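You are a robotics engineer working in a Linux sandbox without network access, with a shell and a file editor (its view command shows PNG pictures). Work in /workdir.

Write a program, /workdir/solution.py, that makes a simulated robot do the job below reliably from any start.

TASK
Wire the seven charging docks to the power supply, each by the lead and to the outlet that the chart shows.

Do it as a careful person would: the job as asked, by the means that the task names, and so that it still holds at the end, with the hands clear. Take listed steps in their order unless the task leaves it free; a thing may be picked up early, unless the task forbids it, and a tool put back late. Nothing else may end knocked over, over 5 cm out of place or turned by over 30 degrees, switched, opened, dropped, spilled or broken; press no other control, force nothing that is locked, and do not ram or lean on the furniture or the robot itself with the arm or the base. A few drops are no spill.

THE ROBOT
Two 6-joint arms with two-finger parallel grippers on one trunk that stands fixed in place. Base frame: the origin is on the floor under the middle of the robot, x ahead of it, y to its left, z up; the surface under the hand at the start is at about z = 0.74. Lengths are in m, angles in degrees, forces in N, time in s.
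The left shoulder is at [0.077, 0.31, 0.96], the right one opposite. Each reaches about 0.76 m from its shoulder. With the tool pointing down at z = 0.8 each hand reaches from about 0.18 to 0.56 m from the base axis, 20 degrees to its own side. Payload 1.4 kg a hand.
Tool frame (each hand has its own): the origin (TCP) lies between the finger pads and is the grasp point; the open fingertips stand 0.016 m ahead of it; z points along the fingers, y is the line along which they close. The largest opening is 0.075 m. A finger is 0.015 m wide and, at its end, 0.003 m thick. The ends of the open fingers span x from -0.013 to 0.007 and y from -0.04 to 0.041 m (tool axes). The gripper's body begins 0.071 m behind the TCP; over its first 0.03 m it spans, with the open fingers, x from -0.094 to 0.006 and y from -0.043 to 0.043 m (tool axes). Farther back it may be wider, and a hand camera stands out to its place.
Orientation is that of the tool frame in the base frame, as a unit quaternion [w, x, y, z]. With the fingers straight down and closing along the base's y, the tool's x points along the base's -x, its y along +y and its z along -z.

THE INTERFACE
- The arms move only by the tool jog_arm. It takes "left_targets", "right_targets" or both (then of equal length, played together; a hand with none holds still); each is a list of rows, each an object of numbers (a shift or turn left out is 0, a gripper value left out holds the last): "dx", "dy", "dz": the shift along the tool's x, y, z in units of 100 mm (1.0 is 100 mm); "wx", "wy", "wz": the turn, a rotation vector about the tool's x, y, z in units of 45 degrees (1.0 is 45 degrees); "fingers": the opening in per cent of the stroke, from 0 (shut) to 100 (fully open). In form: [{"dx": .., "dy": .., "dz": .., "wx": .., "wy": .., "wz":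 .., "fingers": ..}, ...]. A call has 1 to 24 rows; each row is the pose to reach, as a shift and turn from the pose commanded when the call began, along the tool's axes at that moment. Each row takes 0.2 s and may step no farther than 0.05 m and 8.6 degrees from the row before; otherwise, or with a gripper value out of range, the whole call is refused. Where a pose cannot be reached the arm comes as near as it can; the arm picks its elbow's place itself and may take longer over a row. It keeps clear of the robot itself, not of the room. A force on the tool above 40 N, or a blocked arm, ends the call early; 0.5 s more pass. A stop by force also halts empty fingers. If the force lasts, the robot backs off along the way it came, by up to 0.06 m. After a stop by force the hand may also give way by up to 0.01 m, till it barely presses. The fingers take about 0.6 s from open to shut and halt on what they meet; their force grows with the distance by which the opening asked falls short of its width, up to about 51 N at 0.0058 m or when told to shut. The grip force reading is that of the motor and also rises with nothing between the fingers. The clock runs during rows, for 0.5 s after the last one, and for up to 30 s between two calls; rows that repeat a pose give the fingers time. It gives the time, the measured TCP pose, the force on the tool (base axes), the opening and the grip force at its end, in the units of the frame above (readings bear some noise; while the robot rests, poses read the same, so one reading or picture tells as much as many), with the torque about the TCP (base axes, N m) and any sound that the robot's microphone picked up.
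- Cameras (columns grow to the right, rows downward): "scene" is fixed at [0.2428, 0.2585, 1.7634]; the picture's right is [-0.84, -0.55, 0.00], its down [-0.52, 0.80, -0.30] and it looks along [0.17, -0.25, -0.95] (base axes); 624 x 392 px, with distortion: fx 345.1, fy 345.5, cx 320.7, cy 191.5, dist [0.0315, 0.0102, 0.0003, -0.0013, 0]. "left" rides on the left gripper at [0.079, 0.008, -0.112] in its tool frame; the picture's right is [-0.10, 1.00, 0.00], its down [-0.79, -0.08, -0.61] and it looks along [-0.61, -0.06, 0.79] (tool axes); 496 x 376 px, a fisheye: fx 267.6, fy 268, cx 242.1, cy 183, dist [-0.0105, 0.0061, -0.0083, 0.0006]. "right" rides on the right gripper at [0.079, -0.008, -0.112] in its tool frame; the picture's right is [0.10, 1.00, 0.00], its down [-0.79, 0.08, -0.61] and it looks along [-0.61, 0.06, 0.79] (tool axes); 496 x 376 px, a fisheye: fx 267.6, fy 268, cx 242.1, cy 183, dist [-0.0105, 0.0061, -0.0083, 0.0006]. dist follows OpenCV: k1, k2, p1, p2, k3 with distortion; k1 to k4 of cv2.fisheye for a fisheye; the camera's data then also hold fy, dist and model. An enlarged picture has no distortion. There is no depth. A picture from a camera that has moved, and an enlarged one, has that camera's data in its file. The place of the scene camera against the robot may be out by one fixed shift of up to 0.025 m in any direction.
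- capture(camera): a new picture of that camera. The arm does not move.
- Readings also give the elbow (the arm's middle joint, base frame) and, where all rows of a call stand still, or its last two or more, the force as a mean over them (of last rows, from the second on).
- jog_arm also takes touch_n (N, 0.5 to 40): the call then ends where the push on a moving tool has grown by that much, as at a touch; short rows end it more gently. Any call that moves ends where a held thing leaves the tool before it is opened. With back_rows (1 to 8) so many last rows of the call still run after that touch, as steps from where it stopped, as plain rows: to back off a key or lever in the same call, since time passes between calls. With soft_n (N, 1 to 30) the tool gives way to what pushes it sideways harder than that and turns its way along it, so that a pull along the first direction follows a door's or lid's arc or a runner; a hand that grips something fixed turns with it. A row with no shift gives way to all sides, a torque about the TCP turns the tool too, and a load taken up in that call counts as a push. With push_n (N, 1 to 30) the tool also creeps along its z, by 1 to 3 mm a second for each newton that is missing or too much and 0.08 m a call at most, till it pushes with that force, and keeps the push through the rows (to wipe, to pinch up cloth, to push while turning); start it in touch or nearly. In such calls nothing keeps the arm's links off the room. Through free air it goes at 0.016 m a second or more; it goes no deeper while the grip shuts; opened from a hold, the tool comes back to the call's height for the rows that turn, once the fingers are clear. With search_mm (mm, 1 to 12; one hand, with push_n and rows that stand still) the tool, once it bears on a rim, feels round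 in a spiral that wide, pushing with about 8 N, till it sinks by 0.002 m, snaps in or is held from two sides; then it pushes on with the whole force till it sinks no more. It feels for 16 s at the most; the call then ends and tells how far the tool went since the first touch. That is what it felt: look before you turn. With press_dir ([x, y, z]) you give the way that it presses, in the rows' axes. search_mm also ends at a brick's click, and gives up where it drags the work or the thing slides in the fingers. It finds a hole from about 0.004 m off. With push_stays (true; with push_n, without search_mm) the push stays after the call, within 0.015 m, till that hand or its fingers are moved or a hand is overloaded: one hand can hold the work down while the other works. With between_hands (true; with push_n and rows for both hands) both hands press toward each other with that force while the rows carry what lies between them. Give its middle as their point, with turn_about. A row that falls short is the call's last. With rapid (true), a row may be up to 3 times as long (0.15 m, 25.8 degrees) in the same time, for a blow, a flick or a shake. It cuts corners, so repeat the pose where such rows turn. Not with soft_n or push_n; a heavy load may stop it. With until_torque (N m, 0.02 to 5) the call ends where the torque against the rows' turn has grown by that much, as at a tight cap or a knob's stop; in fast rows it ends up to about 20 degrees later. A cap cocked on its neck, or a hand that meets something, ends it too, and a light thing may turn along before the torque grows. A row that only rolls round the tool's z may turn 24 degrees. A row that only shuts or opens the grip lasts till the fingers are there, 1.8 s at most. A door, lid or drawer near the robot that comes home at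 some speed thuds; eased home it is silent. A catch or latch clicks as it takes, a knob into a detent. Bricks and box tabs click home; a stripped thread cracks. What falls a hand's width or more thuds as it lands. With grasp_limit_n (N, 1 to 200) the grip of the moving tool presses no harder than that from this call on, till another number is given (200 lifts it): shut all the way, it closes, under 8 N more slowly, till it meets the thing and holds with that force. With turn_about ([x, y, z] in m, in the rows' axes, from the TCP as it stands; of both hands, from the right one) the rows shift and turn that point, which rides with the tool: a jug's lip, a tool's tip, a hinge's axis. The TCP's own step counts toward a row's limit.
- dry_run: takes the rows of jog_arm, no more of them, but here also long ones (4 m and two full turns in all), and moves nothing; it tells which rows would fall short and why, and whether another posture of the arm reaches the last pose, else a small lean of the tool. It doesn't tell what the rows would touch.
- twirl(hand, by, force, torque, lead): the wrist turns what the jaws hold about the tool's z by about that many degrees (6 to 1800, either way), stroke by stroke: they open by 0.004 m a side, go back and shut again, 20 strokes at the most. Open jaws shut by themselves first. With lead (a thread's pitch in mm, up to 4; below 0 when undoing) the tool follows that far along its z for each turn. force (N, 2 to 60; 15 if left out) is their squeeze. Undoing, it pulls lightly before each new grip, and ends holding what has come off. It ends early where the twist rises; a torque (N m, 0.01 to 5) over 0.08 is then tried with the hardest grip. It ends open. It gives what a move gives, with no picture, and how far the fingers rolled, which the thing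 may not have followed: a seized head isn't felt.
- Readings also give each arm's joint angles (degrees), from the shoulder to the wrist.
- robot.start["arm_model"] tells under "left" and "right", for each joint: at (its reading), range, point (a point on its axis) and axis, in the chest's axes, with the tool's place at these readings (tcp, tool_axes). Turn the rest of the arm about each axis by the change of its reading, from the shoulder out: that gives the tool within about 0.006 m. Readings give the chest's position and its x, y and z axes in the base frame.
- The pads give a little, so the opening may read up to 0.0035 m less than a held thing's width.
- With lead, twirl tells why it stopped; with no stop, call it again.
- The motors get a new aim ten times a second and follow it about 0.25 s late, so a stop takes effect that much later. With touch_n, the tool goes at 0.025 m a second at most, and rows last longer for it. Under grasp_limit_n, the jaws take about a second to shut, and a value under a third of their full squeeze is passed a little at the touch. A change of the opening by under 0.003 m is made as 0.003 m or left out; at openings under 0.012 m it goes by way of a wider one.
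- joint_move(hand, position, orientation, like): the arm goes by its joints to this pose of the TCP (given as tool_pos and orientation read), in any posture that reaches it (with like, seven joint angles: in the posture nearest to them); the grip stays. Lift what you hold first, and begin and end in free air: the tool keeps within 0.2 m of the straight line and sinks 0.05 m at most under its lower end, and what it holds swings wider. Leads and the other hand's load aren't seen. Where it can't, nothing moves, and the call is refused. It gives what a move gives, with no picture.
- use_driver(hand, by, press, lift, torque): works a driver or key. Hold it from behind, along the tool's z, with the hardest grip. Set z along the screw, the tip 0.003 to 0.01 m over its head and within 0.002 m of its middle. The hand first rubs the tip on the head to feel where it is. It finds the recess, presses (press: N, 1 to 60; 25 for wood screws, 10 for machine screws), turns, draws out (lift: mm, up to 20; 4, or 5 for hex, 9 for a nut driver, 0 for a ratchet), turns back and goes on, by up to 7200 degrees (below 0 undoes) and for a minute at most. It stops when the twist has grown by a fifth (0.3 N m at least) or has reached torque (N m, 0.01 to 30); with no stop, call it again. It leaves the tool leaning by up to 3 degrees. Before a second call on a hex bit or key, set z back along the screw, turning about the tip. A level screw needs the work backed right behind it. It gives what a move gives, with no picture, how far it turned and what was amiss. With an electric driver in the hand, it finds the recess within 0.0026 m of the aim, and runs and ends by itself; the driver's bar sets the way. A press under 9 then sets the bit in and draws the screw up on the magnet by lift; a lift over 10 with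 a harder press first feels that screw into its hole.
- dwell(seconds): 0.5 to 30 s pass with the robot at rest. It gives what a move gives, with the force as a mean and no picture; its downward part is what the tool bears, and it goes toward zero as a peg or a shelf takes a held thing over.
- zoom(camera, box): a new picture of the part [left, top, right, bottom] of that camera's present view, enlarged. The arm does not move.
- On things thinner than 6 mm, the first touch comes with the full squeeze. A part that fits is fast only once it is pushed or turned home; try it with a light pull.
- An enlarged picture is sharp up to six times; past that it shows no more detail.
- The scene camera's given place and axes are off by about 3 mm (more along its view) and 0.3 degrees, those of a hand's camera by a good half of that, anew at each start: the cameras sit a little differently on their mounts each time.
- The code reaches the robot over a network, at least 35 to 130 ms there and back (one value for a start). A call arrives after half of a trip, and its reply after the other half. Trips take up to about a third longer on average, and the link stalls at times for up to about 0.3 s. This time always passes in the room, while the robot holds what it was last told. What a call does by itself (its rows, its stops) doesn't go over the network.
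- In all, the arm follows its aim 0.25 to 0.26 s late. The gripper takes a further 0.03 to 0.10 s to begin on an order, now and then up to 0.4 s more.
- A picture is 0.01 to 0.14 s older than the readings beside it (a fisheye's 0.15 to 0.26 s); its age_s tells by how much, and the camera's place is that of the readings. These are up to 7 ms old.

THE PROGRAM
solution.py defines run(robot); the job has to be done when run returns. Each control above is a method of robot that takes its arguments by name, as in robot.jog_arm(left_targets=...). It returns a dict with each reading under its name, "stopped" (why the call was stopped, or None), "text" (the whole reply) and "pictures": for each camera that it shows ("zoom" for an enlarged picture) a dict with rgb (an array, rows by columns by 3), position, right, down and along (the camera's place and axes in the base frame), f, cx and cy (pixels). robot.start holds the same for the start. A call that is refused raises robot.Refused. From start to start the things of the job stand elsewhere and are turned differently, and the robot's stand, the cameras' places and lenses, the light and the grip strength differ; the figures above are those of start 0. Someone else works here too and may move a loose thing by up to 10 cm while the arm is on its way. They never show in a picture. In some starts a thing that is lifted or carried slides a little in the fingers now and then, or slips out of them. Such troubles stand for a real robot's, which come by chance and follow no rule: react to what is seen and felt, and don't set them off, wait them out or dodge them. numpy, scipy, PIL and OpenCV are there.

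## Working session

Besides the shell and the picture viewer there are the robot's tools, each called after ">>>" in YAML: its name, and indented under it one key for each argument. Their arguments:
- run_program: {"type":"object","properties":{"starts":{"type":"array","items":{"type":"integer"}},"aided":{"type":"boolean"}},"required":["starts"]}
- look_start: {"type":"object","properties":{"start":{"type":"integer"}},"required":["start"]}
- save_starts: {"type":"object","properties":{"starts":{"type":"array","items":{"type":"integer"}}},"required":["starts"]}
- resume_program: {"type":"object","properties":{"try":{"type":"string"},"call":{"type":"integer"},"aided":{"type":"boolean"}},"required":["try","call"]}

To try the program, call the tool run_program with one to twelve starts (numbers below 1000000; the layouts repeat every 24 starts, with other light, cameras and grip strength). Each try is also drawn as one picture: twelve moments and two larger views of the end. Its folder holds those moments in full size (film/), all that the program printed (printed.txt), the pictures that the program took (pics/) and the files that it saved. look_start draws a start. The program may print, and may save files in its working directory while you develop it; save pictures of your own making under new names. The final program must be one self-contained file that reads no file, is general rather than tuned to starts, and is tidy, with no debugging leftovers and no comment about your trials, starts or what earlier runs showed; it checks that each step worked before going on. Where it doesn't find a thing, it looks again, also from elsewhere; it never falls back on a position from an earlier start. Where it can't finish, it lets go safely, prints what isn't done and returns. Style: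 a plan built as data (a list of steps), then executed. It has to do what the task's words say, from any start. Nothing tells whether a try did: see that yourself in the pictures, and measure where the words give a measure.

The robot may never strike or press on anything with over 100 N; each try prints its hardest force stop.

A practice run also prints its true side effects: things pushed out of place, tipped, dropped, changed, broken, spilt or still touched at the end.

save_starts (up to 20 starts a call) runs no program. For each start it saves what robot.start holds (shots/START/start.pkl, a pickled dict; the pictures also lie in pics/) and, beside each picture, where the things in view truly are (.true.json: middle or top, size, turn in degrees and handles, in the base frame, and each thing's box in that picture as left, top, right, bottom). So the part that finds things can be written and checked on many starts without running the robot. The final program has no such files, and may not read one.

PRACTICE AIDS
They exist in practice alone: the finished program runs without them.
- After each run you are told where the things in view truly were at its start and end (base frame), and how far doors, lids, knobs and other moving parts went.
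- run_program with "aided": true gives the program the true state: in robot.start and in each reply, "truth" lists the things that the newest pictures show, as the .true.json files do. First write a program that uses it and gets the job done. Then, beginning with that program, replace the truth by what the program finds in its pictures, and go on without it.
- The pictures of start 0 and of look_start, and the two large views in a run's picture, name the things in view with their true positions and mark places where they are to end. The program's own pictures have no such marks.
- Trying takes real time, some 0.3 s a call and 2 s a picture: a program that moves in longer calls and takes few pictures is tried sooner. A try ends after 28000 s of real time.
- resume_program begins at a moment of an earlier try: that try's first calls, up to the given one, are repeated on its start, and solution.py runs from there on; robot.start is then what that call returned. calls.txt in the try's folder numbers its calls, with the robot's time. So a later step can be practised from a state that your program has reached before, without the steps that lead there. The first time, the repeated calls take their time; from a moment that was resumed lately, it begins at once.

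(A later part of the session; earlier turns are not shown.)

>>> run_program:
  starts: [59,84,61,62,87,64,89,66,92,69,70,95]

```text
start 59: the program ran to its end; ended at 1261 s after 866 calls; force stops 0; side effects: none; picture: runs/022_start59/film.png
truly, at the start (base frame, m): red lead middle [0.405, 0.141, 0.743]; red plug middle [0.509, 0.2, 0.747], turned 108.0 degrees; red plug middle [0.519, 0.154, 0.747], turned 110.0 degrees; blue lead middle [0.302, 0.125, 0.744]; blue plug middle [0.415, 0.154, 0.748], turned 89.0 degrees; blue plug middle [0.419, 0.107, 0.748], turned 93.0 degrees; yellow lead middle [0.289, 0.001, 0.744]; yellow plug middle [0.402, 0.033, 0.747], turned 94.0 degrees; yellow plug middle [0.406, -0.013, 0.747], turned 95.0 degrees; green lead middle [0.355, 0.024, 0.743]; green plug middle [0.47, 0.049, 0.747], turned 91.0 degrees; green plug middle [0.471, 0.003, 0.747], turned 91.0 degrees; white lead middle [0.285, -0.166, 0.743]; white plug middle [0.396, -0.126, 0.747], turned 99.0 degrees; white plug middle [0.403, -0.171, 0.747], turned 99.0 degrees; orange lead middle [0.284, -0.321, 0.743]
truly, at the end (base frame, m): red lead middle [0.424, 0.119, 0.767]; red plug middle [0.556, 0.11, 0.819], turned 90.0 degrees; red plug middle [0.481, 0.05, 0.764], turned 90.0 degrees; blue lead middle [0.446, -0.101, 0.792]; blue plug middle [0.481, -0.03, 0.764], turned 90.0 degrees; blue plug middle [0.556, -0.07, 0.819], turned 90.0 degrees; yellow lead middle [0.424, -0.137, 0.769]; yellow plug middle [0.556, -0.16, 0.818], turned 90.0 degrees; yellow plug middle [0.481, -0.19, 0.764], turned 90.0 degrees; green lead middle [0.422, 0.125, 0.77]; green plug middle [0.555, 0.199, 0.819], turned 92.0 degrees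; green plug middle [0.481, 0.01, 0.764], turned 90.0 degrees; white lead middle [0.435, 0.015, 0.773]; white plug middle [0.481, -0.07, 0.764], turned 90.0 degrees; white plug middle [0.556, 0.02, 0.819], turned 90.0 degrees; orange lead middle [0.424, -0.265, 0.767]
-10.7 h88.1 p-4.6) 0.80 (-147.0 199.2 -15.7 h87.9 p0.3) 1.00
[c810 v156] down -0.0 [-2.31 -3.72 -0.04]
[c811 v156] grip 0.0132
[c813 v157] held (19.0 -0.3 -13.8 h-0.4 p1.7) 0.79 heel [-16.23   0.17  -2.57] expected [-11.67   0.    -1.93] w 0.0132
[c813 v157] fit False draped False
[c813 v157] put blue (-80.0 170.0 -17.5 h0.0 p0.0)
[c814 v157]   haul (-88.9 169.9 25.2 h0.7 p-2.0) strain 0.4 0.0132
[c815 v157]   haul (-87.3 171.3 -1.8 h0.3 p-1.4) strain 0.5 0.0132
[c823 v158] survey left 225 blue(-80.3 175.1 -19.6 h55.2 p4.5)
[c825 v159] crossing 0
[c825 v159] choice insert right 0.00 (-82.3 178.0 -19.4 h49.3 p-2.9) 1 place (-82.3 178.0 -19.4 h49.3 p-2.9) hold (11.0 0.0 -11.0 h0.0 p0.0)
[c829 v160] hover (-82.1 182.2 -16.6 h49.3 p-1.8) 1.00 (-83.7 179.9 -14.5 h49.6 p-3.8) 1.00 (-86.6 175.6 -10.7 h50.1 p-7.0) 0.80 (-83.0 181.0 -15.5 h49.4 p-2.9) 1.00
[c831 v160] down -0.6 [ 0.37 -2.46 -0.61]
[c832 v160] grip 0.0134
[c834 v161] held (13.2 -0.0 -10.0 h-0.1 p2.0) 0.86 heel [-10.6    0.02  -6.48] expected [-9.61  0.   -6.31] w 0.0134
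[c834 v161] fit True draped False
[c835 v161]   haul (-119.3 137.0 76.4 h49.0 p-3.8) strain 0.2 0.0134
[c836 v161]   haul (-72.7 93.1 77.9 h32.8 p-3.0) strain 0.2 0.0134
[c837 v161]   haul (-28.8 45.9 77.7 h16.5 p-2.7) strain 0.1 0.0134
[c838 v161]   haul (15.1 -0.1 78.9 h0.3 p-2.1) strain 0.4 0.0134
[c839 v161]   haul (15.4 2.1 54.0 h0.1 p-2.1) strain 0.3 0.0134
[c842 v163] held (13.1 -0.0 -10.0 h0.1 p2.0) 0.86 heel [-10.52   0.04  -6.54] expected [-10.6    0.02  -6.48] w 0.0134
[c842 v163] socket True [ 0.   -0.43 -0.12] tip [-13.28  -1.85   1.11] bias [-0.03  0.06 -0.73 -0.    0.24  0.09] elbow 74
[c846 v163] near [-4.14  0.5   0.37]
[c847 v163] poke [ 6.    2.02 -0.81]
[c848 v163]   push (4, 4) [7.69 0.21 0.89] 0.0134 
[c849 v163]   push (8, 11, 11) [11.94 -0.56  1.84] 0.0134 
[c850 v163]   stop: stopped in row 5 (right hand): the arm was blocked; the commanded pose is now the measured one
[c850 v163]   push (11, 15, 18, 20, 20) [16.28 -0.18  1.74] 0.0134 snap
[c854 v163] ===== check_all ()
[c865 v167] shortfalls {'battery dock': [-0.1, 0.0], 'mister dock': [0.4, 0.3], 'outlet 1': [0.2, 0.1], 'outlet 2': [-0.2, -0.1], 'outlet 3': [-0.1, 0.0], 'outlet 4': [-0.1, -0.1], 'outlet 5': [0.1, 0.1], 'outlet 6': [-0.3, -0.1], 'outlet 7': [0.1, -0.1], 'pager dock': [-0.1], 'radio dock': [-0.5, -0.1], 'scanner dock': [0.0, 0.0], 'scrubber dock': [0.0, 0.0], 'torch dock': [0.3]} set()
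[c865 v167] ===== finish ()
real time 1675 in calls 1592

start 84: the program ran to its end; ended at 953 s after 650 calls; force stops 0; side effects: none; picture: runs/022_start84/film.png
truly, at the start (base frame, m): red lead middle [0.393, 0.223, 0.743]; red plug middle [0.486, 0.259, 0.747], turned 125.0 degrees; red plug middle [0.512, 0.221, 0.747], turned 125.0 degrees; blue lead middle [0.281, 0.196, 0.743]; blue plug middle [0.397, 0.178, 0.747], turned 70.0 degrees; blue plug middle [0.382, 0.134, 0.747], turned 70.0 degrees; yellow lead middle [0.281, 0.078, 0.743]; yellow plug middle [0.397, 0.095, 0.747], turned 87.0 degrees; yellow plug middle [0.394, 0.049, 0.747], turned 87.0 degrees; green lead middle [0.347, 0.02, 0.743]; green plug middle [0.466, 0.003, 0.747], turned 54.0 degrees; green plug middle [0.439, -0.034, 0.747], turned 53.0 degrees; white lead middle [0.279, -0.092, 0.743]; white plug middle [0.396, -0.095, 0.747], turned 77.0 degrees; white plug middle [0.386, -0.14, 0.747], turned 77.0 degrees; orange lead middle [0.311, -0.22, 0.743]
truly, at the end (base frame, m): red lead middle [0.445, 0.189, 0.768]; red plug middle [0.556, 0.16, 0.819], turned 90.0 degrees; red plug middle [0.481, 0.1, 0.764], turned 90.0 degrees; blue lead middle [0.427, -0.019, 0.816]; blue plug middle [0.481, 0.02, 0.764], turned 90.0 degrees; blue plug middle [0.556, -0.02, 0.819], turned 90.0 degrees; yellow lead middle [0.427, -0.082, 0.772]; yellow plug middle [0.556, -0.11, 0.819], turned 90.0 degrees; yellow plug middle [0.481, -0.14, 0.764], turned 90.0 degrees; green lead middle [0.442, 0.175, 0.78]; green plug middle [0.481, 0.06, 0.764], turned 90.0 degrees; green plug middle [0.556, 0.25, 0.819], turned 90.0 degrees; white lead middle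 [0.436, 0.065, 0.769]; white plug middle [0.481, -0.02, 0.764], turned 90.0 degrees; white plug middle [0.556, 0.07, 0.819], turned 90.0 degrees; orange lead middle [0.424, -0.215, 0.767]
 -0.5 0.74
[c593 v120] down 2.8 [ 1.99 -2.01  2.76]
[c594 v120] grip 0.0017
[c595 v120]   haul (-126.6 68.9 -12.8 h76.2 p-27.3) strain 0.0 0.0017
[c596 v120]   haul (-155.6 84.6 4.8 h60.2 p-27.0) strain 0.1 0.0017
[c597 v120]   haul (-179.7 44.9 -17.5 h59.9 p-27.2) strain 0.3 0.0017
[c603 v121] survey left 127 blue(-158.8 116.0 -19.2 h101.6 p-5.9)
[c605 v122] crossing 0
[c605 v122] choice insert right 0.01 (-158.1 112.3 -20.4 h104.8 p1.5) 1 place (-158.1 112.3 -20.4 h104.8 p1.5) hold (11.2 0.0 -12.2 h0.0 p-6.0)
[c610 v123] hover (-157.7 119.3 -16.3 h105.6 p1.7) 1.00 (-157.2 117.4 -15.3 h105.6 p0.6) 1.00 (-156.4 114.6 -13.7 h106.0 p-0.7) 0.93 (-157.4 118.1 -15.7 h105.6 p1.0) 1.00
[c612 v123] down -1.0 [-1.86 -1.16 -1.05]
[c613 v123] grip 0.0133
[c615 v124] held (9.6 -1.4 -11.3 h0.0 p-5.4) 0.91 heel [-6.2   1.36 -6.16] expected [-7.82  0.   -6.31] w 0.0133
[c615 v124] fit True draped False
[c616 v124]   haul (-147.9 65.7 80.5 h105.8 p6.7) strain 0.2 0.0133
[c617 v124]   haul (-88.9 47.7 80.9 h70.7 p6.0) strain 0.2 0.0133
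[c618 v124]   haul (-35.6 25.7 79.7 h35.3 p5.5) strain 0.2 0.0133
[c619 v124]   haul (19.5 2.2 80.9 h0.1 p5.2) strain 0.4 0.0133
[c620 v124]   haul (18.0 1.1 54.4 h-0.1 p5.0) strain 0.5 0.0133
[c623 v126] held (8.7 -1.4 -10.9 h0.0 p-5.7) 0.88 heel [-5.23  1.42 -6.53] expected [-6.2   1.36 -6.16] w 0.0133
[c623 v126] socket True [ 0.   -0.44  1.41] tip [-13.99   0.63   1.47] bias [ 0.   -0.05 -0.35 -0.46  0.44  0.03] elbow 73
[c628 v126] near [-6.65 -0.37 -0.57]
[c629 v126] poke [ 3.5  -0.69 -5.67]
[c630 v126]   push (4, 4) [ 5.83 -0.4  -3.27] 0.0133 
[c631 v126]   push (8, 11, 11) [10.71 -1.14  1.13] 0.0133 
[c632 v126]   stop: stopped in row 5 (right hand): the arm was blocked; the commanded pose is now the measured one
[c632 v126]   push (11, 15, 18, 20, 20) [10.82 -0.11  0.06] 0.0133 
[c634 v126]   stop: stopped in row 8 (right hand): the arm was blocked; the commanded pose is now the measured one
[c634 v126]   push (12, 18, 23, 26, 26) [15.26 -0.38  0.63] 0.0133 snap
[c638 v126] ===== check_all ()
[c649 v130] shortfalls {'battery dock': [-0.0, -0.0], 'mister dock': [0.0, -0.1], 'outlet 1': [0.1, 0.1], 'outlet 2': [-0.2, -0.0], 'outlet 3': [-0.0, -0.0], 'outlet 4': [-0.1, 0.1], 'outlet 5': [-0.0, 0.1], 'outlet 6': [-0.3, 0.1], 'outlet 7': [0.0, -0.1], 'pager dock': [0.0], 'radio dock': [-0.4, -0.5], 'scanner dock': [0.4, 0.1], 'scrubber dock': [0.3, 0.1], 'torch dock': [0.1]} set()
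[c649 v130] ===== finish ()
real time 1255 in calls 1192

start 61: the program ran to its end; ended at 1249 s after 824 calls; force stops 0; side effects: none; picture: runs/022_start61/film.png
truly, at the start (base frame, m): red lead middle [0.262, 0.175, 0.744]; red plug middle [0.367, 0.234, 0.747], turned 107.0 degrees; red plug middle [0.374, 0.19, 0.747], turned 109.0 degrees; blue lead middle [0.369, 0.21, 0.745]; blue plug middle [0.483, 0.188, 0.747], turned 68.0 degrees; blue plug middle [0.465, 0.146, 0.747], turned 68.0 degrees; yellow lead middle [0.293, 0.113, 0.746]; yellow plug middle [0.394, 0.068, 0.748], turned -108.0 degrees; yellow plug middle [0.37, 0.028, 0.747], turned -140.0 degrees; green lead middle [0.346, 0.03, 0.743]; green plug middle [0.461, 0.007, 0.747], turned 68.0 degrees; green plug middle [0.443, -0.036, 0.747], turned 67.0 degrees; white lead middle [0.34, -0.077, 0.743]; white plug middle [0.457, -0.093, 0.747], turned 71.0 degrees; white plug middle [0.442, -0.136, 0.747], turned 71.0 degrees; orange lead middle [0.317, -0.215, 0.743]
truly, at the end (base frame, m): red lead middle [0.423, 0.118, 0.767]; red plug middle [0.556, 0.11, 0.819], turned 90.0 degrees; red plug middle [0.481, 0.051, 0.764], turned 88.0 degrees; blue lead middle [0.416, -0.072, 0.771]; blue plug middle [0.481, -0.03, 0.764], turned 89.0 degrees; blue plug middle [0.556, -0.07, 0.819], turned 90.0 degrees; yellow lead middle [0.415, -0.179, 0.775]; yellow plug middle [0.481, -0.19, 0.764], turned 90.0 degrees; yellow plug middle [0.555, -0.16, 0.818], turned -93.0 degrees; green lead middle [0.429, 0.123, 0.782]; green plug middle [0.48, 0.01, 0.765], turned 89.0 degrees; green plug middle [0.555, 0.199, 0.819], turned 93.0 degrees; white lead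 middle [0.434, 0.015, 0.773]; white plug middle [0.481, -0.07, 0.764], turned 90.0 degrees; white plug middle [0.556, 0.02, 0.819], turned 90.0 degrees; orange lead middle [0.424, -0.266, 0.767]
0.85 (-144.8 205.2 -15.7 h92.2 p2.2) 1.00
[c760 v139] down -0.6 [-1.5  -0.41 -0.59]
[c761 v139] grip 0.0133
[c763 v140] held (8.0 -1.5 -13.9 h0.3 p0.4) 0.86 heel [-5.21  1.5  -2.89] expected [-4.36  0.   -2.46] w 0.0133
[c763 v140] fit True draped False
[c764 v140]   haul (-143.4 154.0 81.7 h93.0 p0.5) strain 0.3 0.0133
[c765 v140]   haul (-88.3 105.2 82.0 h62.0 p-0.2) strain 0.3 0.0133
[c766 v140]   haul (-30.3 54.6 83.9 h30.7 p0.0) strain 0.1 0.0133
[c767 v140]   haul (21.2 2.1 83.0 h-0.2 p-0.3) strain 0.0 0.0133
[c768 v140]   haul (19.9 1.3 57.7 h-0.4 p-0.4) strain 0.1 0.0133
[c771 v142] held (7.6 -1.5 -13.8 h0.4 p0.1) 0.87 heel [-4.78  1.56 -3.07] expected [-5.21  1.5  -2.89] w 0.0133
[c771 v142] socket True [-0.   -0.52  1.14] tip [-12.43   0.71   0.3 ] bias [-0.04 -0.11 -0.31 -0.04  0.12  0.09] elbow 71
[c773 v142] near [-5.08  0.51  0.09]
[c774 v142] poke [ 4.27  0.34 -0.88]
[c775 v142]   push (4, 4) [ 6.03  0.35 -0.14] 0.0133 
[c776 v142]   push (8, 11, 11) [10.82  0.62  0.53] 0.0133 
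[c777 v142]   push (11, 15, 18, 20, 20) [15.45  0.22  1.89] 0.0133 
[c778 v142]   stop: stopped in row 8 (right hand): the arm was blocked; the commanded pose is now the measured one
[c778 v142]   push (12, 18, 23, 26, 26) [15.23 -0.13  1.03] 0.0133 snap
[c782 v142] ===== check_all ()
[c793 v146] shortfalls {'battery dock': [-0.3, -0.2], 'mister dock': [0.8, 0.6], 'outlet 1': [0.1, 0.2], 'outlet 2': [0.2, 0.3], 'outlet 3': [-0.6, -0.3], 'outlet 4': [-0.5, -0.2], 'outlet 5': [0.8, 1.0], 'outlet 6': [0.0, 0.1], 'outlet 7': [-0.2, -0.3], 'pager dock': [-0.1], 'radio dock': [-0.4, -0.1], 'scanner dock': [-0.3, 0.0], 'scrubber dock': [-0.2, 0.1], 'torch dock': [0.2]} set()
[c793 v146] ===== reseat ('outlet 5', np.float64(0.0009324544581458399))
[c801 v148] hover (-11.0 -40.9 1.0 h1.3 p2.7) 1.00 (-14.9 -40.6 3.7 h1.0 p-0.2) 0.98 (-15.8 -40.4 11.1 h-0.1 p1.0) 0.33
[c807 v148] down 1.4 [ 0.56 -1.33  1.37]
[c808 v148] grip 0.0133
[c809 v148]   push (4, 4) [15.78 -0.93  3.31] 0.0133 
[c810 v148]   push (0, 0) [10.25 -5.4   2.73] 0.0133 
[c823 v152] shortfalls {'battery dock': [-0.3, -0.3], 'mister dock': [0.8, 0.5], 'outlet 1': [0.0, 0.2], 'outlet 2': [0.2, 0.4], 'outlet 3': [-0.5, -0.2], 'outlet 4': [-0.4, -0.2], 'outlet 5': [0.7, 1.0], 'outlet 6': [0.0, 0.1], 'outlet 7': [-0.2, -0.2], 'pager dock': [-0.1], 'radio dock': [-0.6, -0.1], 'scanner dock': [-0.3, -0.1], 'scrubber dock': [-0.3, 0.1], 'torch dock': [0.4]} set()
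[c823 v152] ===== finish ()
real time 1690 in calls 1619

start 62: the program ran to its end; ended at 1186 s after 787 calls; force stops 0; side effects: none; picture: runs/022_start62/film.png
truly, at the start (base frame, m): red lead middle [0.242, 0.188, 0.744]; red plug middle [0.325, 0.272, 0.747], turned 126.0 degrees; red plug middle [0.346, 0.238, 0.748], turned 124.0 degrees; blue lead middle [0.406, 0.281, 0.743]; blue plug middle [0.513, 0.232, 0.747], turned 54.0 degrees; blue plug middle [0.486, 0.195, 0.747], turned 54.0 degrees; yellow lead middle [0.344, 0.141, 0.743]; yellow plug middle [0.445, 0.094, 0.747], turned 48.0 degrees; yellow plug middle [0.426, 0.051, 0.747], turned 52.0 degrees; green lead middle [0.272, -0.009, 0.743]; green plug middle [0.389, -0.003, 0.747], turned 82.0 degrees; green plug middle [0.382, -0.048, 0.747], turned 82.0 degrees; white lead middle [0.356, -0.151, 0.743]; white plug middle [0.459, -0.092, 0.747], turned 109.0 degrees; white plug middle [0.472, -0.136, 0.747], turned 110.0 degrees; orange lead middle [0.283, -0.201, 0.745]
truly, at the end (base frame, m): red lead middle [0.424, 0.169, 0.767]; red plug middle [0.556, 0.16, 0.819], turned 90.0 degrees; red plug middle [0.481, 0.1, 0.764], turned 90.0 degrees; blue lead middle [0.422, -0.032, 0.803]; blue plug middle [0.556, -0.02, 0.819], turned 90.0 degrees; blue plug middle [0.481, 0.02, 0.764], turned 90.0 degrees; yellow lead middle [0.425, -0.083, 0.773]; yellow plug middle [0.556, -0.11, 0.819], turned 90.0 degrees; yellow plug middle [0.481, -0.14, 0.764], turned 90.0 degrees; green lead middle [0.437, 0.174, 0.776]; green plug middle [0.481, 0.06, 0.764], turned 90.0 degrees; green plug middle [0.556, 0.25, 0.819], turned 90.0 degrees; white lead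 middle [0.434, 0.066, 0.773]; white plug middle [0.48, -0.019, 0.763], turned 88.0 degrees; white plug middle [0.556, 0.07, 0.819], turned 90.0 degrees; orange lead middle [0.424, -0.215, 0.767]
stopped in row 5 (left hand): the arm was blocked; the commanded pose is now the measured one
[c723 v142]   push (11, 15, 18, 20, 20) [13.33  0.16  1.28] 0.0132 
[c725 v142]   stop: stopped in row 9 (left hand): the arm was blocked; the commanded pose is now the measured one
[c725 v142]   push (12, 18, 23, 26, 26) [17.38  0.42  1.46] 0.0132 snap
[c729 v142] ===== connect ('scrubber dock',)
[c733 v143] survey right 0
[c735 v144] survey right 0
[c739 v146] survey right -100
[c741 v147] survey right -100
[c745 v149] survey right 100 blue(-146.5 186.0 -19.1 h48.4 p-5.9)
[c748 v150] crossing 0
[c748 v150] choice insert left 0.07 (-147.1 183.7 -20.4 h49.3 p-2.8) 1 place (-147.1 183.7 -20.4 h49.3 p-2.8) hold (14.2 0.0 -12.5 h0.0 p-6.0)
[c751 v151] hover (-144.9 187.3 -18.3 h49.3 p0.4) 1.00 (-147.1 184.8 -16.4 h49.1 p-1.5) 1.00 (-152.1 179.5 -12.2 h48.9 p-5.3) 0.57 (-145.1 187.1 -18.2 h49.3 p0.4) 1.00
[c753 v151] down 1.9 [ 2.83 -3.8   1.85]
[c754 v151] grip 0.0135
[c756 v152] held (16.9 1.6 -14.3 h2.6 p-4.8) 0.79 heel [-13.89  -0.97  -3.76] expected [-12.39   0.    -3.62] w 0.0135
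[c756 v152] fit True draped False
[c757 v152]   haul (-175.7 137.9 83.7 h48.9 p6.7) strain 0.2 0.0135
[c758 v152]   haul (-128.2 103.4 82.6 h36.2 p6.4) strain 0.3 0.0135
[c759 v152]   haul (-80.6 70.1 83.2 h23.2 p5.7) strain 0.4 0.0135
[c760 v152]   haul (-35.6 35.0 84.0 h10.1 p5.2) strain 0.0 0.0135
[c761 v152]   haul (12.7 -1.0 83.3 h-2.8 p4.7) strain 0.3 0.0135
[c762 v152]   haul (11.5 -3.4 59.0 h-2.6 p4.7) strain 0.6 0.0135
[c765 v154] held (16.9 1.5 -14.3 h2.8 p-4.3) 0.79 heel [-13.95  -0.85  -3.63] expected [-13.89  -0.97  -3.76] w 0.0135
[c765 v154] socket True [-0.    1.12  1.83] tip [-12.36  -0.73  -1.88] bias [-0.03 -0.05  0.03 -0.5   0.22  0.01] elbow 65
[c769 v154] near [-5.16 -0.22  0.19]
[c770 v154] poke [ 4.9   0.97 -2.05]
[c771 v154]   push (4, 4) [8.37 0.24 0.63] 0.0135 
[c772 v154]   push (8, 11, 11) [13.92  1.01  1.62] 0.0135 
[c773 v154]   push (11, 15, 18, 20, 20) [22.06  2.29  3.28] 0.0135 snap
[c777 v154] ===== check_all ()
[c786 v158] shortfalls {'battery dock': [0.1, 0.0], 'mister dock': [0.2, 0.0], 'outlet 1': [0.0, 0.2], 'outlet 2': [-0.0, -0.0], 'outlet 3': [-0.2, -0.1], 'outlet 4': [0.5, 0.7], 'outlet 5': [-0.2, -0.1], 'outlet 6': [-0.5, 0.0], 'outlet 7': [-0.0, -0.1], 'pager dock': [-0.1], 'radio dock': [-0.4, -0.3], 'scanner dock': [0.2, 0.1], 'scrubber dock': [-0.3, 0.2], 'torch dock': [0.2]} set()
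[c786 v158] ===== finish ()
real time 1573 in calls 1500

start 87: the program ran to its end; ended at 1056 s after 686 calls; force stops 0; side effects: none; picture: runs/022_start87/film.png
truly, at the start (base frame, m): red lead middle [0.273, 0.183, 0.743]; red plug middle [0.351, 0.27, 0.747], turned 126.0 degrees; red plug middle [0.379, 0.233, 0.747], turned 126.0 degrees; blue lead middle [0.395, 0.216, 0.744]; blue plug middle [0.503, 0.259, 0.747], turned 101.0 degrees; blue plug middle [0.511, 0.213, 0.747], turned 101.0 degrees; yellow lead middle [0.305, 0.046, 0.743]; yellow plug middle [0.401, 0.113, 0.747], turned 114.0 degrees; yellow plug middle [0.419, 0.071, 0.747], turned 114.0 degrees; green lead middle [0.299, -0.029, 0.743]; green plug middle [0.407, 0.018, 0.747], turned 102.0 degrees; green plug middle [0.417, -0.027, 0.747], turned 102.0 degrees; white lead middle [0.328, -0.094, 0.743]; white plug middle [0.442, -0.066, 0.747], turned 93.0 degrees; white plug middle [0.444, -0.112, 0.747], turned 93.0 degrees; orange lead middle [0.253, -0.158, 0.743]
truly, at the end (base frame, m): red lead middle [0.423, 0.168, 0.768]; red plug middle [0.556, 0.16, 0.819], turned 90.0 degrees; red plug middle [0.481, 0.1, 0.764], turned 90.0 degrees; blue lead middle [0.421, -0.034, 0.774]; blue plug middle [0.556, -0.02, 0.819], turned -90.0 degrees; blue plug middle [0.481, 0.02, 0.764], turned -90.0 degrees; yellow lead middle [0.444, -0.075, 0.777]; yellow plug middle [0.481, -0.14, 0.764], turned 90.0 degrees; yellow plug middle [0.556, -0.11, 0.819], turned 90.0 degrees; green lead middle [0.435, 0.174, 0.778]; green plug middle [0.481, 0.06, 0.764], turned 90.0 degrees; green plug middle [0.556, 0.25, 0.819], turned 90.0 degrees; white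 lead middle [0.433, 0.064, 0.774]; white plug middle [0.481, -0.02, 0.764], turned 90.0 degrees; white plug middle [0.556, 0.07, 0.819], turned 90.0 degrees; orange lead middle [0.424, -0.215, 0.767]
 socket True [0.   0.63 0.58] tip [-13.27  -0.03   0.5 ] bias [-0.11  0.11 -0.26 -0.16  0.02  0.02] elbow 87
[c634 v135] near [-1.6  -0.    0.43]
[c635 v135] poke [4.04 0.04 0.21]
[c636 v135]   push (4, 4) [6.11 0.76 0.79] 0.0135 
[c637 v135]   push (8, 11, 11) [11.28  1.    1.83] 0.0135 
[c638 v135]   push (11, 15, 18, 20, 20) [19.72  2.41  3.09] 0.0135 snap
[c642 v135] ===== connect ('scrubber dock',)
[c644 v136] survey left 172 blue(-158.4 167.3 -19.2 h96.4 p-2.2)
[c646 v137] crossing 0
[c646 v137] choice insert right 0.02 (-156.3 166.5 -21.0 h97.8 p2.7) 1 place (-156.3 166.5 -21.0 h97.8 p2.7) hold (11.2 0.0 -12.2 h0.0 p-6.0)
[c650 v138] hover (-156.2 172.7 -16.2 h98.1 p2.1) 1.00 (-155.8 170.5 -15.1 h98.3 p0.9) 1.00 (-155.5 168.4 -14.1 h98.3 p-0.2) 1.00 (-155.8 170.5 -15.1 h98.3 p0.9) 1.00
[c652 v138] down 0.8 [-0.63 -1.07  0.83]
[c653 v138] grip 0.0135
[c655 v139] held (7.5 0.2 -12.0 h0.3 p-5.9) 0.97 heel [-4.23 -0.16 -5.28] expected [-7.36  0.   -4.86] w 0.0135
[c655 v139] fit True draped False
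[c656 v139]   haul (-146.7 119.1 80.7 h97.9 p7.2) strain 0.2 0.0135
[c657 v139]   haul (-88.8 81.3 80.8 h65.0 p6.3) strain 0.5 0.0135
[c658 v139]   haul (-32.4 43.3 83.4 h32.5 p6.6) strain 0.1 0.0135
[c659 v139]   haul (21.7 -0.0 81.8 h-0.2 p5.9) strain 0.1 0.0137
[c660 v139]   haul (21.6 0.9 57.1 h-0.3 p5.9) strain 0.3 0.0135
[c663 v141] held (6.0 0.1 -11.2 h0.4 p-6.7) 0.97 heel [-2.49 -0.09 -5.95] expected [-4.23 -0.16 -5.28] w 0.0135
[c663 v141] socket True [ 0.   -0.3   1.19] tip [-14.89   0.36  -0.05] bias [ 0.03  0.03 -0.42 -0.01  0.23 -0.05] elbow 74
[c665 v141] near [-5.05  0.39  0.01]
[c666 v141] poke [ 4.94  0.24 -0.52]
[c667 v141]   push (4, 4) [6.49 0.58 0.47] 0.0135 
[c668 v141]   push (8, 11, 11) [10.87 -0.03  1.39] 0.0135 
[c669 v141]   push (11, 15, 18, 20, 20) [15.77 -0.22  2.75] 0.0135 
[c670 v141]   stop: stopped in row 7 (right hand): the arm was blocked; the commanded pose is now the measured one
[c670 v141]   push (12, 18, 23, 26, 26) [15.68 -0.06  1.11] 0.0135 snap
[c674 v141] ===== check_all ()
[c685 v145] shortfalls {'battery dock': [-0.1, -0.0], 'mister dock': [0.1, 0.0], 'outlet 1': [-0.1, -0.0], 'outlet 2': [-0.2, -0.2], 'outlet 3': [-0.1, 0.0], 'outlet 4': [-0.0, -0.1], 'outlet 5': [-0.1, -0.0], 'outlet 6': [-0.1, -0.0], 'outlet 7': [0.1, -0.0], 'pager dock': [-0.1], 'radio dock': [-0.4, 0.0], 'scanner dock': [0.6, 0.2], 'scrubber dock': [0.4, 0.3], 'torch dock': [0.2]} set()
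[c685 v145] ===== finish ()
real time 1332 in calls 1265

start 64: the program ran to its end; ended at 1081 s after 734 calls; force stops 0; side effects: none; picture: runs/022_start64/film.png
truly, at the start (base frame, m): red lead middle [0.399, 0.104, 0.744]; red plug middle [0.505, 0.149, 0.747], turned 102.0 degrees; red plug middle [0.515, 0.104, 0.747], turned 102.0 degrees; blue lead middle [0.274, 0.101, 0.743]; blue plug middle [0.39, 0.087, 0.747], turned 72.0 degrees; blue plug middle [0.376, 0.045, 0.747], turned 74.0 degrees; yellow lead middle [0.327, 0.012, 0.743]; yellow plug middle [0.443, 0.027, 0.747], turned 88.0 degrees; yellow plug middle [0.44, -0.018, 0.747], turned 86.0 degrees; green lead middle [0.313, -0.165, 0.743]; green plug middle [0.41, -0.1, 0.747], turned 113.0 degrees; green plug middle [0.428, -0.142, 0.747], turned 113.0 degrees; white lead middle [0.267, -0.24, 0.743]; white plug middle [0.373, -0.189, 0.747], turned 105.0 degrees; white plug middle [0.384, -0.233, 0.747], turned 105.0 degrees; orange lead middle [0.265, -0.334, 0.743]
truly, at the end (base frame, m): red lead middle [0.419, 0.063, 0.769]; red plug middle [0.556, 0.06, 0.819], turned 90.0 degrees; red plug middle [0.481, 0.0, 0.764], turned 90.0 degrees; blue lead middle [0.425, -0.138, 0.799]; blue plug middle [0.556, -0.12, 0.819], turned 90.0 degrees; blue plug middle [0.481, -0.08, 0.764], turned 90.0 degrees; yellow lead middle [0.442, -0.175, 0.78]; yellow plug middle [0.481, -0.24, 0.764], turned 90.0 degrees; yellow plug middle [0.556, -0.21, 0.819], turned 90.0 degrees; green lead middle [0.435, 0.074, 0.776]; green plug middle [0.481, -0.04, 0.764], turned 90.0 degrees; green plug middle [0.556, 0.15, 0.819], turned 90.0 degrees; white lead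 middle [0.436, -0.035, 0.769]; white plug middle [0.481, -0.12, 0.764], turned 90.0 degrees; white plug middle [0.556, -0.03, 0.819], turned 90.0 degrees; orange lead middle [0.424, -0.316, 0.768]
22.7 h17.3 p0.0) hold (5.7 0.0 -9.4 h0.0 p27.0)
[c670 v130] tug blue (-155.0 240.0 -17.5 h30.0 p0.0)
[c673 v131] cable -1.0 0.72
[c676 v131] down 3.1 [ 1.84 -1.13  2.8 ]
[c677 v131] grip 0.0016
[c678 v131]   haul (-190.6 220.7 -18.6 h29.9 p-27.0) strain 0.4 0.0016
[c684 v132] survey left 240 blue(-180.8 256.9 -19.6 h76.2 p3.0)
[c686 v133] crossing 0
[c686 v133] choice insert right 0.00 (-183.6 254.3 -20.4 h75.2 p-2.7) 1 place (-183.6 254.3 -20.4 h75.2 p-2.7) hold (11.0 0.0 -11.0 h0.0 p0.0)
[c690 v134] hover (-181.4 262.7 -15.6 h74.8 p1.4) 1.00 (-181.9 260.0 -13.7 h75.0 p-0.5) 1.00 (-182.8 255.3 -10.4 h75.4 p-3.8) 0.94 (-181.6 261.3 -14.6 h74.9 p0.7) 1.00
[c694 v134] down -0.4 [-0.33 -2.24 -0.44]
[c695 v134] grip 0.0135
[c697 v135] held (11.1 -0.7 -10.8 h-0.4 p2.1) 1.0 heel [-8.53  0.6  -5.76] expected [-8.2   0.   -5.63] w 0.0135
[c697 v135] fit True draped False
[c698 v135]   haul (-194.2 208.6 78.7 h74.8 p-0.5) strain 0.2 0.0135
[c699 v135]   haul (-150.0 167.5 79.3 h59.9 p-0.8) strain 0.1 0.0135
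[c700 v135]   haul (-108.1 127.4 78.3 h45.2 p-1.4) strain 0.2 0.0135
[c701 v135]   haul (-65.6 85.0 79.8 h30.2 p-1.4) strain 0.1 0.0135
[c702 v135]   haul (-22.5 42.9 80.1 h15.3 p-1.6) strain 0.3 0.0135
[c703 v135]   haul (17.9 0.9 80.6 h0.5 p-2.2) strain 0.2 0.0135
[c704 v135]   haul (18.3 0.5 54.9 h0.4 p-2.2) strain 0.2 0.0135
[c707 v137] held (10.5 -0.7 -10.5 h-0.0 p1.9) 0.88 heel [-7.94  0.65 -6.12] expected [-8.53  0.6  -5.76] w 0.0135
[c707 v137] socket True [ 0.   -0.16  0.08] tip [-14.05   1.73   0.41] bias [-0.09 -0.1  -0.13 -0.27  0.06  0.09] elbow 81
[c713 v137] near [-4.75  0.07  0.13]
[c714 v137] poke [ 4.61 -2.18 -2.1 ]
[c715 v137]   push (4, 4) [6.46 0.   0.95] 0.0135 
[c716 v137]   push (8, 11, 11) [11.99 -0.49  1.84] 0.0135 
[c717 v137]   push (11, 15, 18, 20, 20) [15.81 -1.06  3.23] 0.0135 
[c718 v137]   stop: stopped in row 8 (right hand): the arm was blocked; the commanded pose is now the measured one
[c718 v137]   push (12, 18, 23, 26, 26) [16.13 -0.24  2.05] 0.0135 snap
[c722 v137] ===== check_all ()
[c733 v141] shortfalls {'battery dock': [0.1, -0.1], 'mister dock': [0.1, 0.0], 'outlet 1': [-0.1, 0.1], 'outlet 2': [-0.1, -0.1], 'outlet 3': [-0.1, 0.0], 'outlet 4': [-0.1, 0.2], 'outlet 5': [0.0, -0.1], 'outlet 6': [-0.4, 0.1], 'outlet 7': [-0.0, -0.1], 'pager dock': [-0.1], 'radio dock': [-0.6, 0.2], 'scanner dock': [0.6, 0.1], 'scrubber dock': [-0.1, 0.2], 'torch dock': [0.4]} set()
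[c733 v141] ===== finish ()
real time 1366 in calls 1295

start 89: the program ran to its end; ended at 1168 s after 774 calls; force stops 0; side effects: none; picture: runs/022_start89/film.png
truly, at the start (base frame, m): red lead middle [0.386, 0.167, 0.744]; red plug middle [0.492, 0.193, 0.747], turned 87.0 degrees; red plug middle [0.509, 0.143, 0.747], turned 88.0 degrees; blue lead middle [0.293, 0.168, 0.743]; blue plug middle [0.403, 0.126, 0.747], turned 60.0 degrees; blue plug middle [0.379, 0.088, 0.747], turned 58.0 degrees; yellow lead middle [0.306, 0.074, 0.743]; yellow plug middle [0.417, 0.035, 0.747], turned 59.0 degrees; yellow plug middle [0.393, -0.005, 0.747], turned 59.0 degrees; green lead middle [0.308, -0.086, 0.743]; green plug middle [0.421, -0.056, 0.747], turned 93.0 degrees; green plug middle [0.424, -0.102, 0.747], turned 93.0 degrees; white lead middle [0.318, -0.163, 0.743]; white plug middle [0.434, -0.145, 0.747], turned 88.0 degrees; white plug middle [0.432, -0.191, 0.747], turned 88.0 degrees; orange lead middle [0.298, -0.281, 0.743]
truly, at the end (base frame, m): red lead middle [0.423, 0.118, 0.768]; red plug middle [0.556, 0.11, 0.819], turned 90.0 degrees; red plug middle [0.481, 0.05, 0.764], turned 90.0 degrees; blue lead middle [0.428, -0.09, 0.797]; blue plug middle [0.556, -0.07, 0.819], turned 90.0 degrees; blue plug middle [0.48, -0.03, 0.764], turned 90.0 degrees; yellow lead middle [0.426, -0.133, 0.771]; yellow plug middle [0.556, -0.16, 0.819], turned 90.0 degrees; yellow plug middle [0.481, -0.19, 0.764], turned 90.0 degrees; green lead middle [0.438, 0.124, 0.777]; green plug middle [0.481, 0.01, 0.764], turned 90.0 degrees; green plug middle [0.556, 0.2, 0.819], turned 90.0 degrees; white lead middle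 [0.434, 0.014, 0.773]; white plug middle [0.481, -0.07, 0.764], turned 89.0 degrees; white plug middle [0.555, 0.019, 0.819], turned 92.0 degrees; orange lead middle [0.424, -0.265, 0.767]
k',)
[c712 v137] survey left 230 blue(-129.7 227.8 -17.8 h-143.5 p1.1)
[c714 v138] crossing 35
[c714 v138] choice tug left 0.29 (-117.0 236.7 -19.9 h55.4 p-1.8) 1 place (-153.1 183.3 -22.7 h53.7 p0.0) hold (5.7 0.0 -9.4 h0.0 p27.0)
[c714 v138] tug blue (-155.0 150.0 -17.5 h60.0 p0.0)
[c717 v139] cable 1.0 0.7
[c720 v139] down 2.8 [ 1.17 -0.95  2.67]
[c721 v139] grip 0.0023
[c722 v139]   haul (-169.3 157.5 -14.0 h54.7 p-27.4) strain 0.5 0.002
[c723 v139]   haul (-184.0 96.6 -16.9 h60.0 p-27.0) strain 0.4 0.002
[c731 v140] survey right 150 blue(-155.6 150.8 -19.9 h65.4 p5.4)
[c734 v141] crossing 0
[c734 v141] choice insert right 0.00 (-156.8 149.6 -19.9 h63.2 p-1.6) 1 place (-156.8 149.6 -19.9 h63.2 p-1.6) hold (11.0 0.0 -11.0 h0.0 p0.0)
[c738 v142] hover (-153.5 155.0 -16.5 h63.3 p1.1) 1.00 (-154.8 152.3 -14.5 h63.3 p-0.9) 1.00 (-157.2 147.4 -10.7 h63.4 p-4.5) 0.81 (-154.0 154.0 -15.8 h63.3 p0.5) 1.00
[c741 v142] down 0.2 [-0.97 -1.35  0.19]
[c742 v142] grip 0.0133
[c744 v143] held (9.8 -0.0 -11.1 h-0.0 p0.6) 0.97 heel [-7.02  0.03 -5.67] expected [-8.9   0.   -5.77] w 0.0133
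[c744 v143] fit True draped False
[c745 v143]   haul (-181.5 104.8 80.5 h63.6 p-0.7) strain 0.4 0.0133
[c746 v143]   haul (-130.7 79.7 80.4 h48.0 p-0.8) strain 0.3 0.0133
[c747 v143]   haul (-80.2 52.5 79.9 h31.8 p-0.8) strain 0.1 0.0133
[c748 v143]   haul (-30.0 28.0 79.7 h15.9 p-0.8) strain 0.4 0.0133
[c749 v143]   haul (19.2 -1.0 81.5 h-0.1 p-0.5) strain 0.3 0.0133
[c750 v143]   haul (20.2 2.0 56.2 h0.2 p-0.5) strain 0.3 0.0133
[c753 v145] held (9.4 -0.0 -10.9 h0.3 p0.7) 0.88 heel [-6.64  0.03 -5.88] expected [-7.02  0.03 -5.67] w 0.0133
[c753 v145] socket True [ 0.   -0.62  0.59] tip [-13.4   -0.72  -0.07] bias [-0.15  0.01 -0.32 -0.2   0.09  0.06] elbow 83
[c755 v145] near [-2.99  0.59  0.45]
[c756 v145] poke [ 4.37  0.1  -1.2 ]
[c757 v145]   push (4, 4) [ 6.33 -0.96  0.17] 0.0133 
[c758 v145]   push (8, 11, 11) [11.22 -2.62  1.65] 0.0133 
[c759 v145]   push (11, 15, 18, 20, 20) [19.06 -4.71  3.47] 0.0133 snap
[c763 v145] ===== check_all ()
[c773 v149] shortfalls {'battery dock': [0.1, 0.1], 'mister dock': [-0.0, -0.1], 'outlet 1': [-0.0, 0.1], 'outlet 2': [-0.1, -0.1], 'outlet 3': [-0.0, 0.0], 'outlet 4': [0.1, 0.1], 'outlet 5': [-0.0, 0.1], 'outlet 6': [-0.4, 0.1], 'outlet 7': [0.0, -0.1], 'pager dock': [-0.3], 'radio dock': [-0.2, -0.2], 'scanner dock': [0.4, 0.1], 'scrubber dock': [-0.1, 0.2], 'torch dock': [0.1]} set()
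[c773 v149] ===== finish ()
real time 1444 in calls 1362

start 66: the program ran to its end; ended at 1037 s after 715 calls; force stops 0; side effects: none; picture: runs/022_start66/film.png
truly, at the start (base frame, m): red lead middle [0.399, 0.259, 0.743]; red plug middle [0.515, 0.268, 0.747], turned 83.0 degrees; red plug middle [0.51, 0.223, 0.747], turned 83.0 degrees; blue lead middle [0.27, 0.151, 0.743]; blue plug middle [0.385, 0.177, 0.747], turned 92.0 degrees; blue plug middle [0.386, 0.132, 0.747], turned 92.0 degrees; yellow lead middle [0.366, 0.105, 0.743]; yellow plug middle [0.466, 0.166, 0.747], turned 79.0 degrees; yellow plug middle [0.457, 0.12, 0.747], turned 79.0 degrees; green lead middle [0.315, 0.004, 0.743]; green plug middle [0.432, -0.001, 0.747], turned 77.0 degrees; green plug middle [0.421, -0.045, 0.747], turned 77.0 degrees; white lead middle [0.325, -0.091, 0.743]; white plug middle [0.442, -0.09, 0.747], turned 79.0 degrees; white plug middle [0.434, -0.135, 0.747], turned 79.0 degrees; orange lead middle [0.429, -0.257, 0.743]
truly, at the end (base frame, m): red lead middle [0.423, 0.168, 0.768]; red plug middle [0.556, 0.16, 0.819], turned 90.0 degrees; red plug middle [0.481, 0.1, 0.764], turned 90.0 degrees; blue lead middle [0.45, -0.053, 0.795]; blue plug middle [0.481, 0.02, 0.764], turned 90.0 degrees; blue plug middle [0.556, -0.02, 0.819], turned 90.0 degrees; yellow lead middle [0.42, -0.127, 0.774]; yellow plug middle [0.556, -0.11, 0.819], turned 90.0 degrees; yellow plug middle [0.481, -0.14, 0.764], turned 90.0 degrees; green lead middle [0.436, 0.174, 0.777]; green plug middle [0.481, 0.06, 0.764], turned 90.0 degrees; green plug middle [0.556, 0.25, 0.819], turned 90.0 degrees; white lead middle [0.434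, 0.065, 0.773]; white plug middle [0.481, -0.02, 0.764], turned 89.0 degrees; white plug middle [0.556, 0.07, 0.819], turned 90.0 degrees; orange lead middle [0.423, -0.206, 0.769]
(12, 18, 23, 26, 26) [17.03  0.37  1.96] 0.0135 snap
[c657 v128] ===== connect ('scrubber dock',)
[c659 v129] survey left 153 blue(-137.7 150.4 -19.0 h89.3 p-0.9)
[c661 v130] crossing 0
[c661 v130] choice insert right 0.00 (-138.7 145.3 -20.0 h90.0 p-1.4) 1 place (-138.7 145.3 -20.0 h90.0 p-1.4) hold (11.0 0.0 -11.0 h0.0 p0.0)
[c666 v131] hover (-136.0 151.9 -16.0 h89.8 p1.4) 1.00 (-135.8 149.2 -14.2 h89.9 p-0.4) 1.00 (-135.6 144.0 -10.8 h90.1 p-3.7) 0.91 (-135.9 150.6 -15.2 h89.9 p0.7) 1.00
[c669 v131] down 1.2 [-1.08 -1.15  1.16]
[c670 v131] grip 0.0135
[c672 v132] held (13.2 -1.3 -11.6 h0.1 p1.5) 0.94 heel [-10.53   1.31  -4.99] expected [-8.88  0.   -4.61] w 0.0135
[c672 v132] fit True draped False
[c673 v132]   haul (-139.8 93.9 79.9 h90.0 p0.3) strain 0.1 0.0135
[c674 v132]   haul (-86.4 64.3 80.3 h60.4 p-0.4) strain 0.2 0.0135
[c675 v132]   haul (-32.7 35.8 81.0 h29.9 p-1.1) strain 0.1 0.0135
[c676 v132]   haul (16.5 1.1 82.1 h-0.1 p-1.4) strain 0.5 0.0135
[c677 v132]   haul (14.0 3.2 56.5 h-0.2 p-1.8) strain 0.4 0.0135
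[c680 v134] held (12.7 -1.3 -11.4 h0.2 p1.3) 0.97 heel [-10.06   1.33  -5.26] expected [-10.53   1.31  -4.99] w 0.0135
[c680 v134] socket True [ 0.   -0.21  1.02] tip [-12.38  -0.27  -2.48] bias [-0.06 -0.11 -0.25 -0.03  0.2  -0.14] elbow 71
[c685 v134] near [-6.56 -0.21 -0.09]
[c686 v134] poke [6.18 3.02 1.72]
[c687 v134]   push (4, 4) [6.93 2.   3.01] 0.0135 
[c688 v134]   push (8, 11, 11) [ 9.62 -0.2   5.8 ] 0.0135 
[c689 v134]   push (0, 0) [ -8.13  -4.32 -12.59] 0.0135 
[c691 v135] held (12.8 -1.2 -11.4 h0.0 p1.5) 0.94 heel [-10.12   1.24  -5.23] expected [-10.53   1.31  -4.99] w 0.0135
[c691 v135] socket True [0.   0.18 0.59] tip [-12.63   0.58  -0.74] bias [-0.08 -0.11 -0.22 -0.33  0.13  0.01] elbow 71
[c696 v135] near [-7.72 -0.19 -0.45]
[c697 v135] poke [6.36 0.01 0.27]
[c698 v135]   push (4, 4) [ 8.1  -0.91  1.68] 0.0135 
[c699 v135]   push (8, 11, 11) [13.02 -2.65  3.02] 0.0135 
[c700 v135]   push (11, 15, 18, 20, 20) [21.26 -4.7   4.38] 0.0135 snap
[c704 v135] ===== check_all ()
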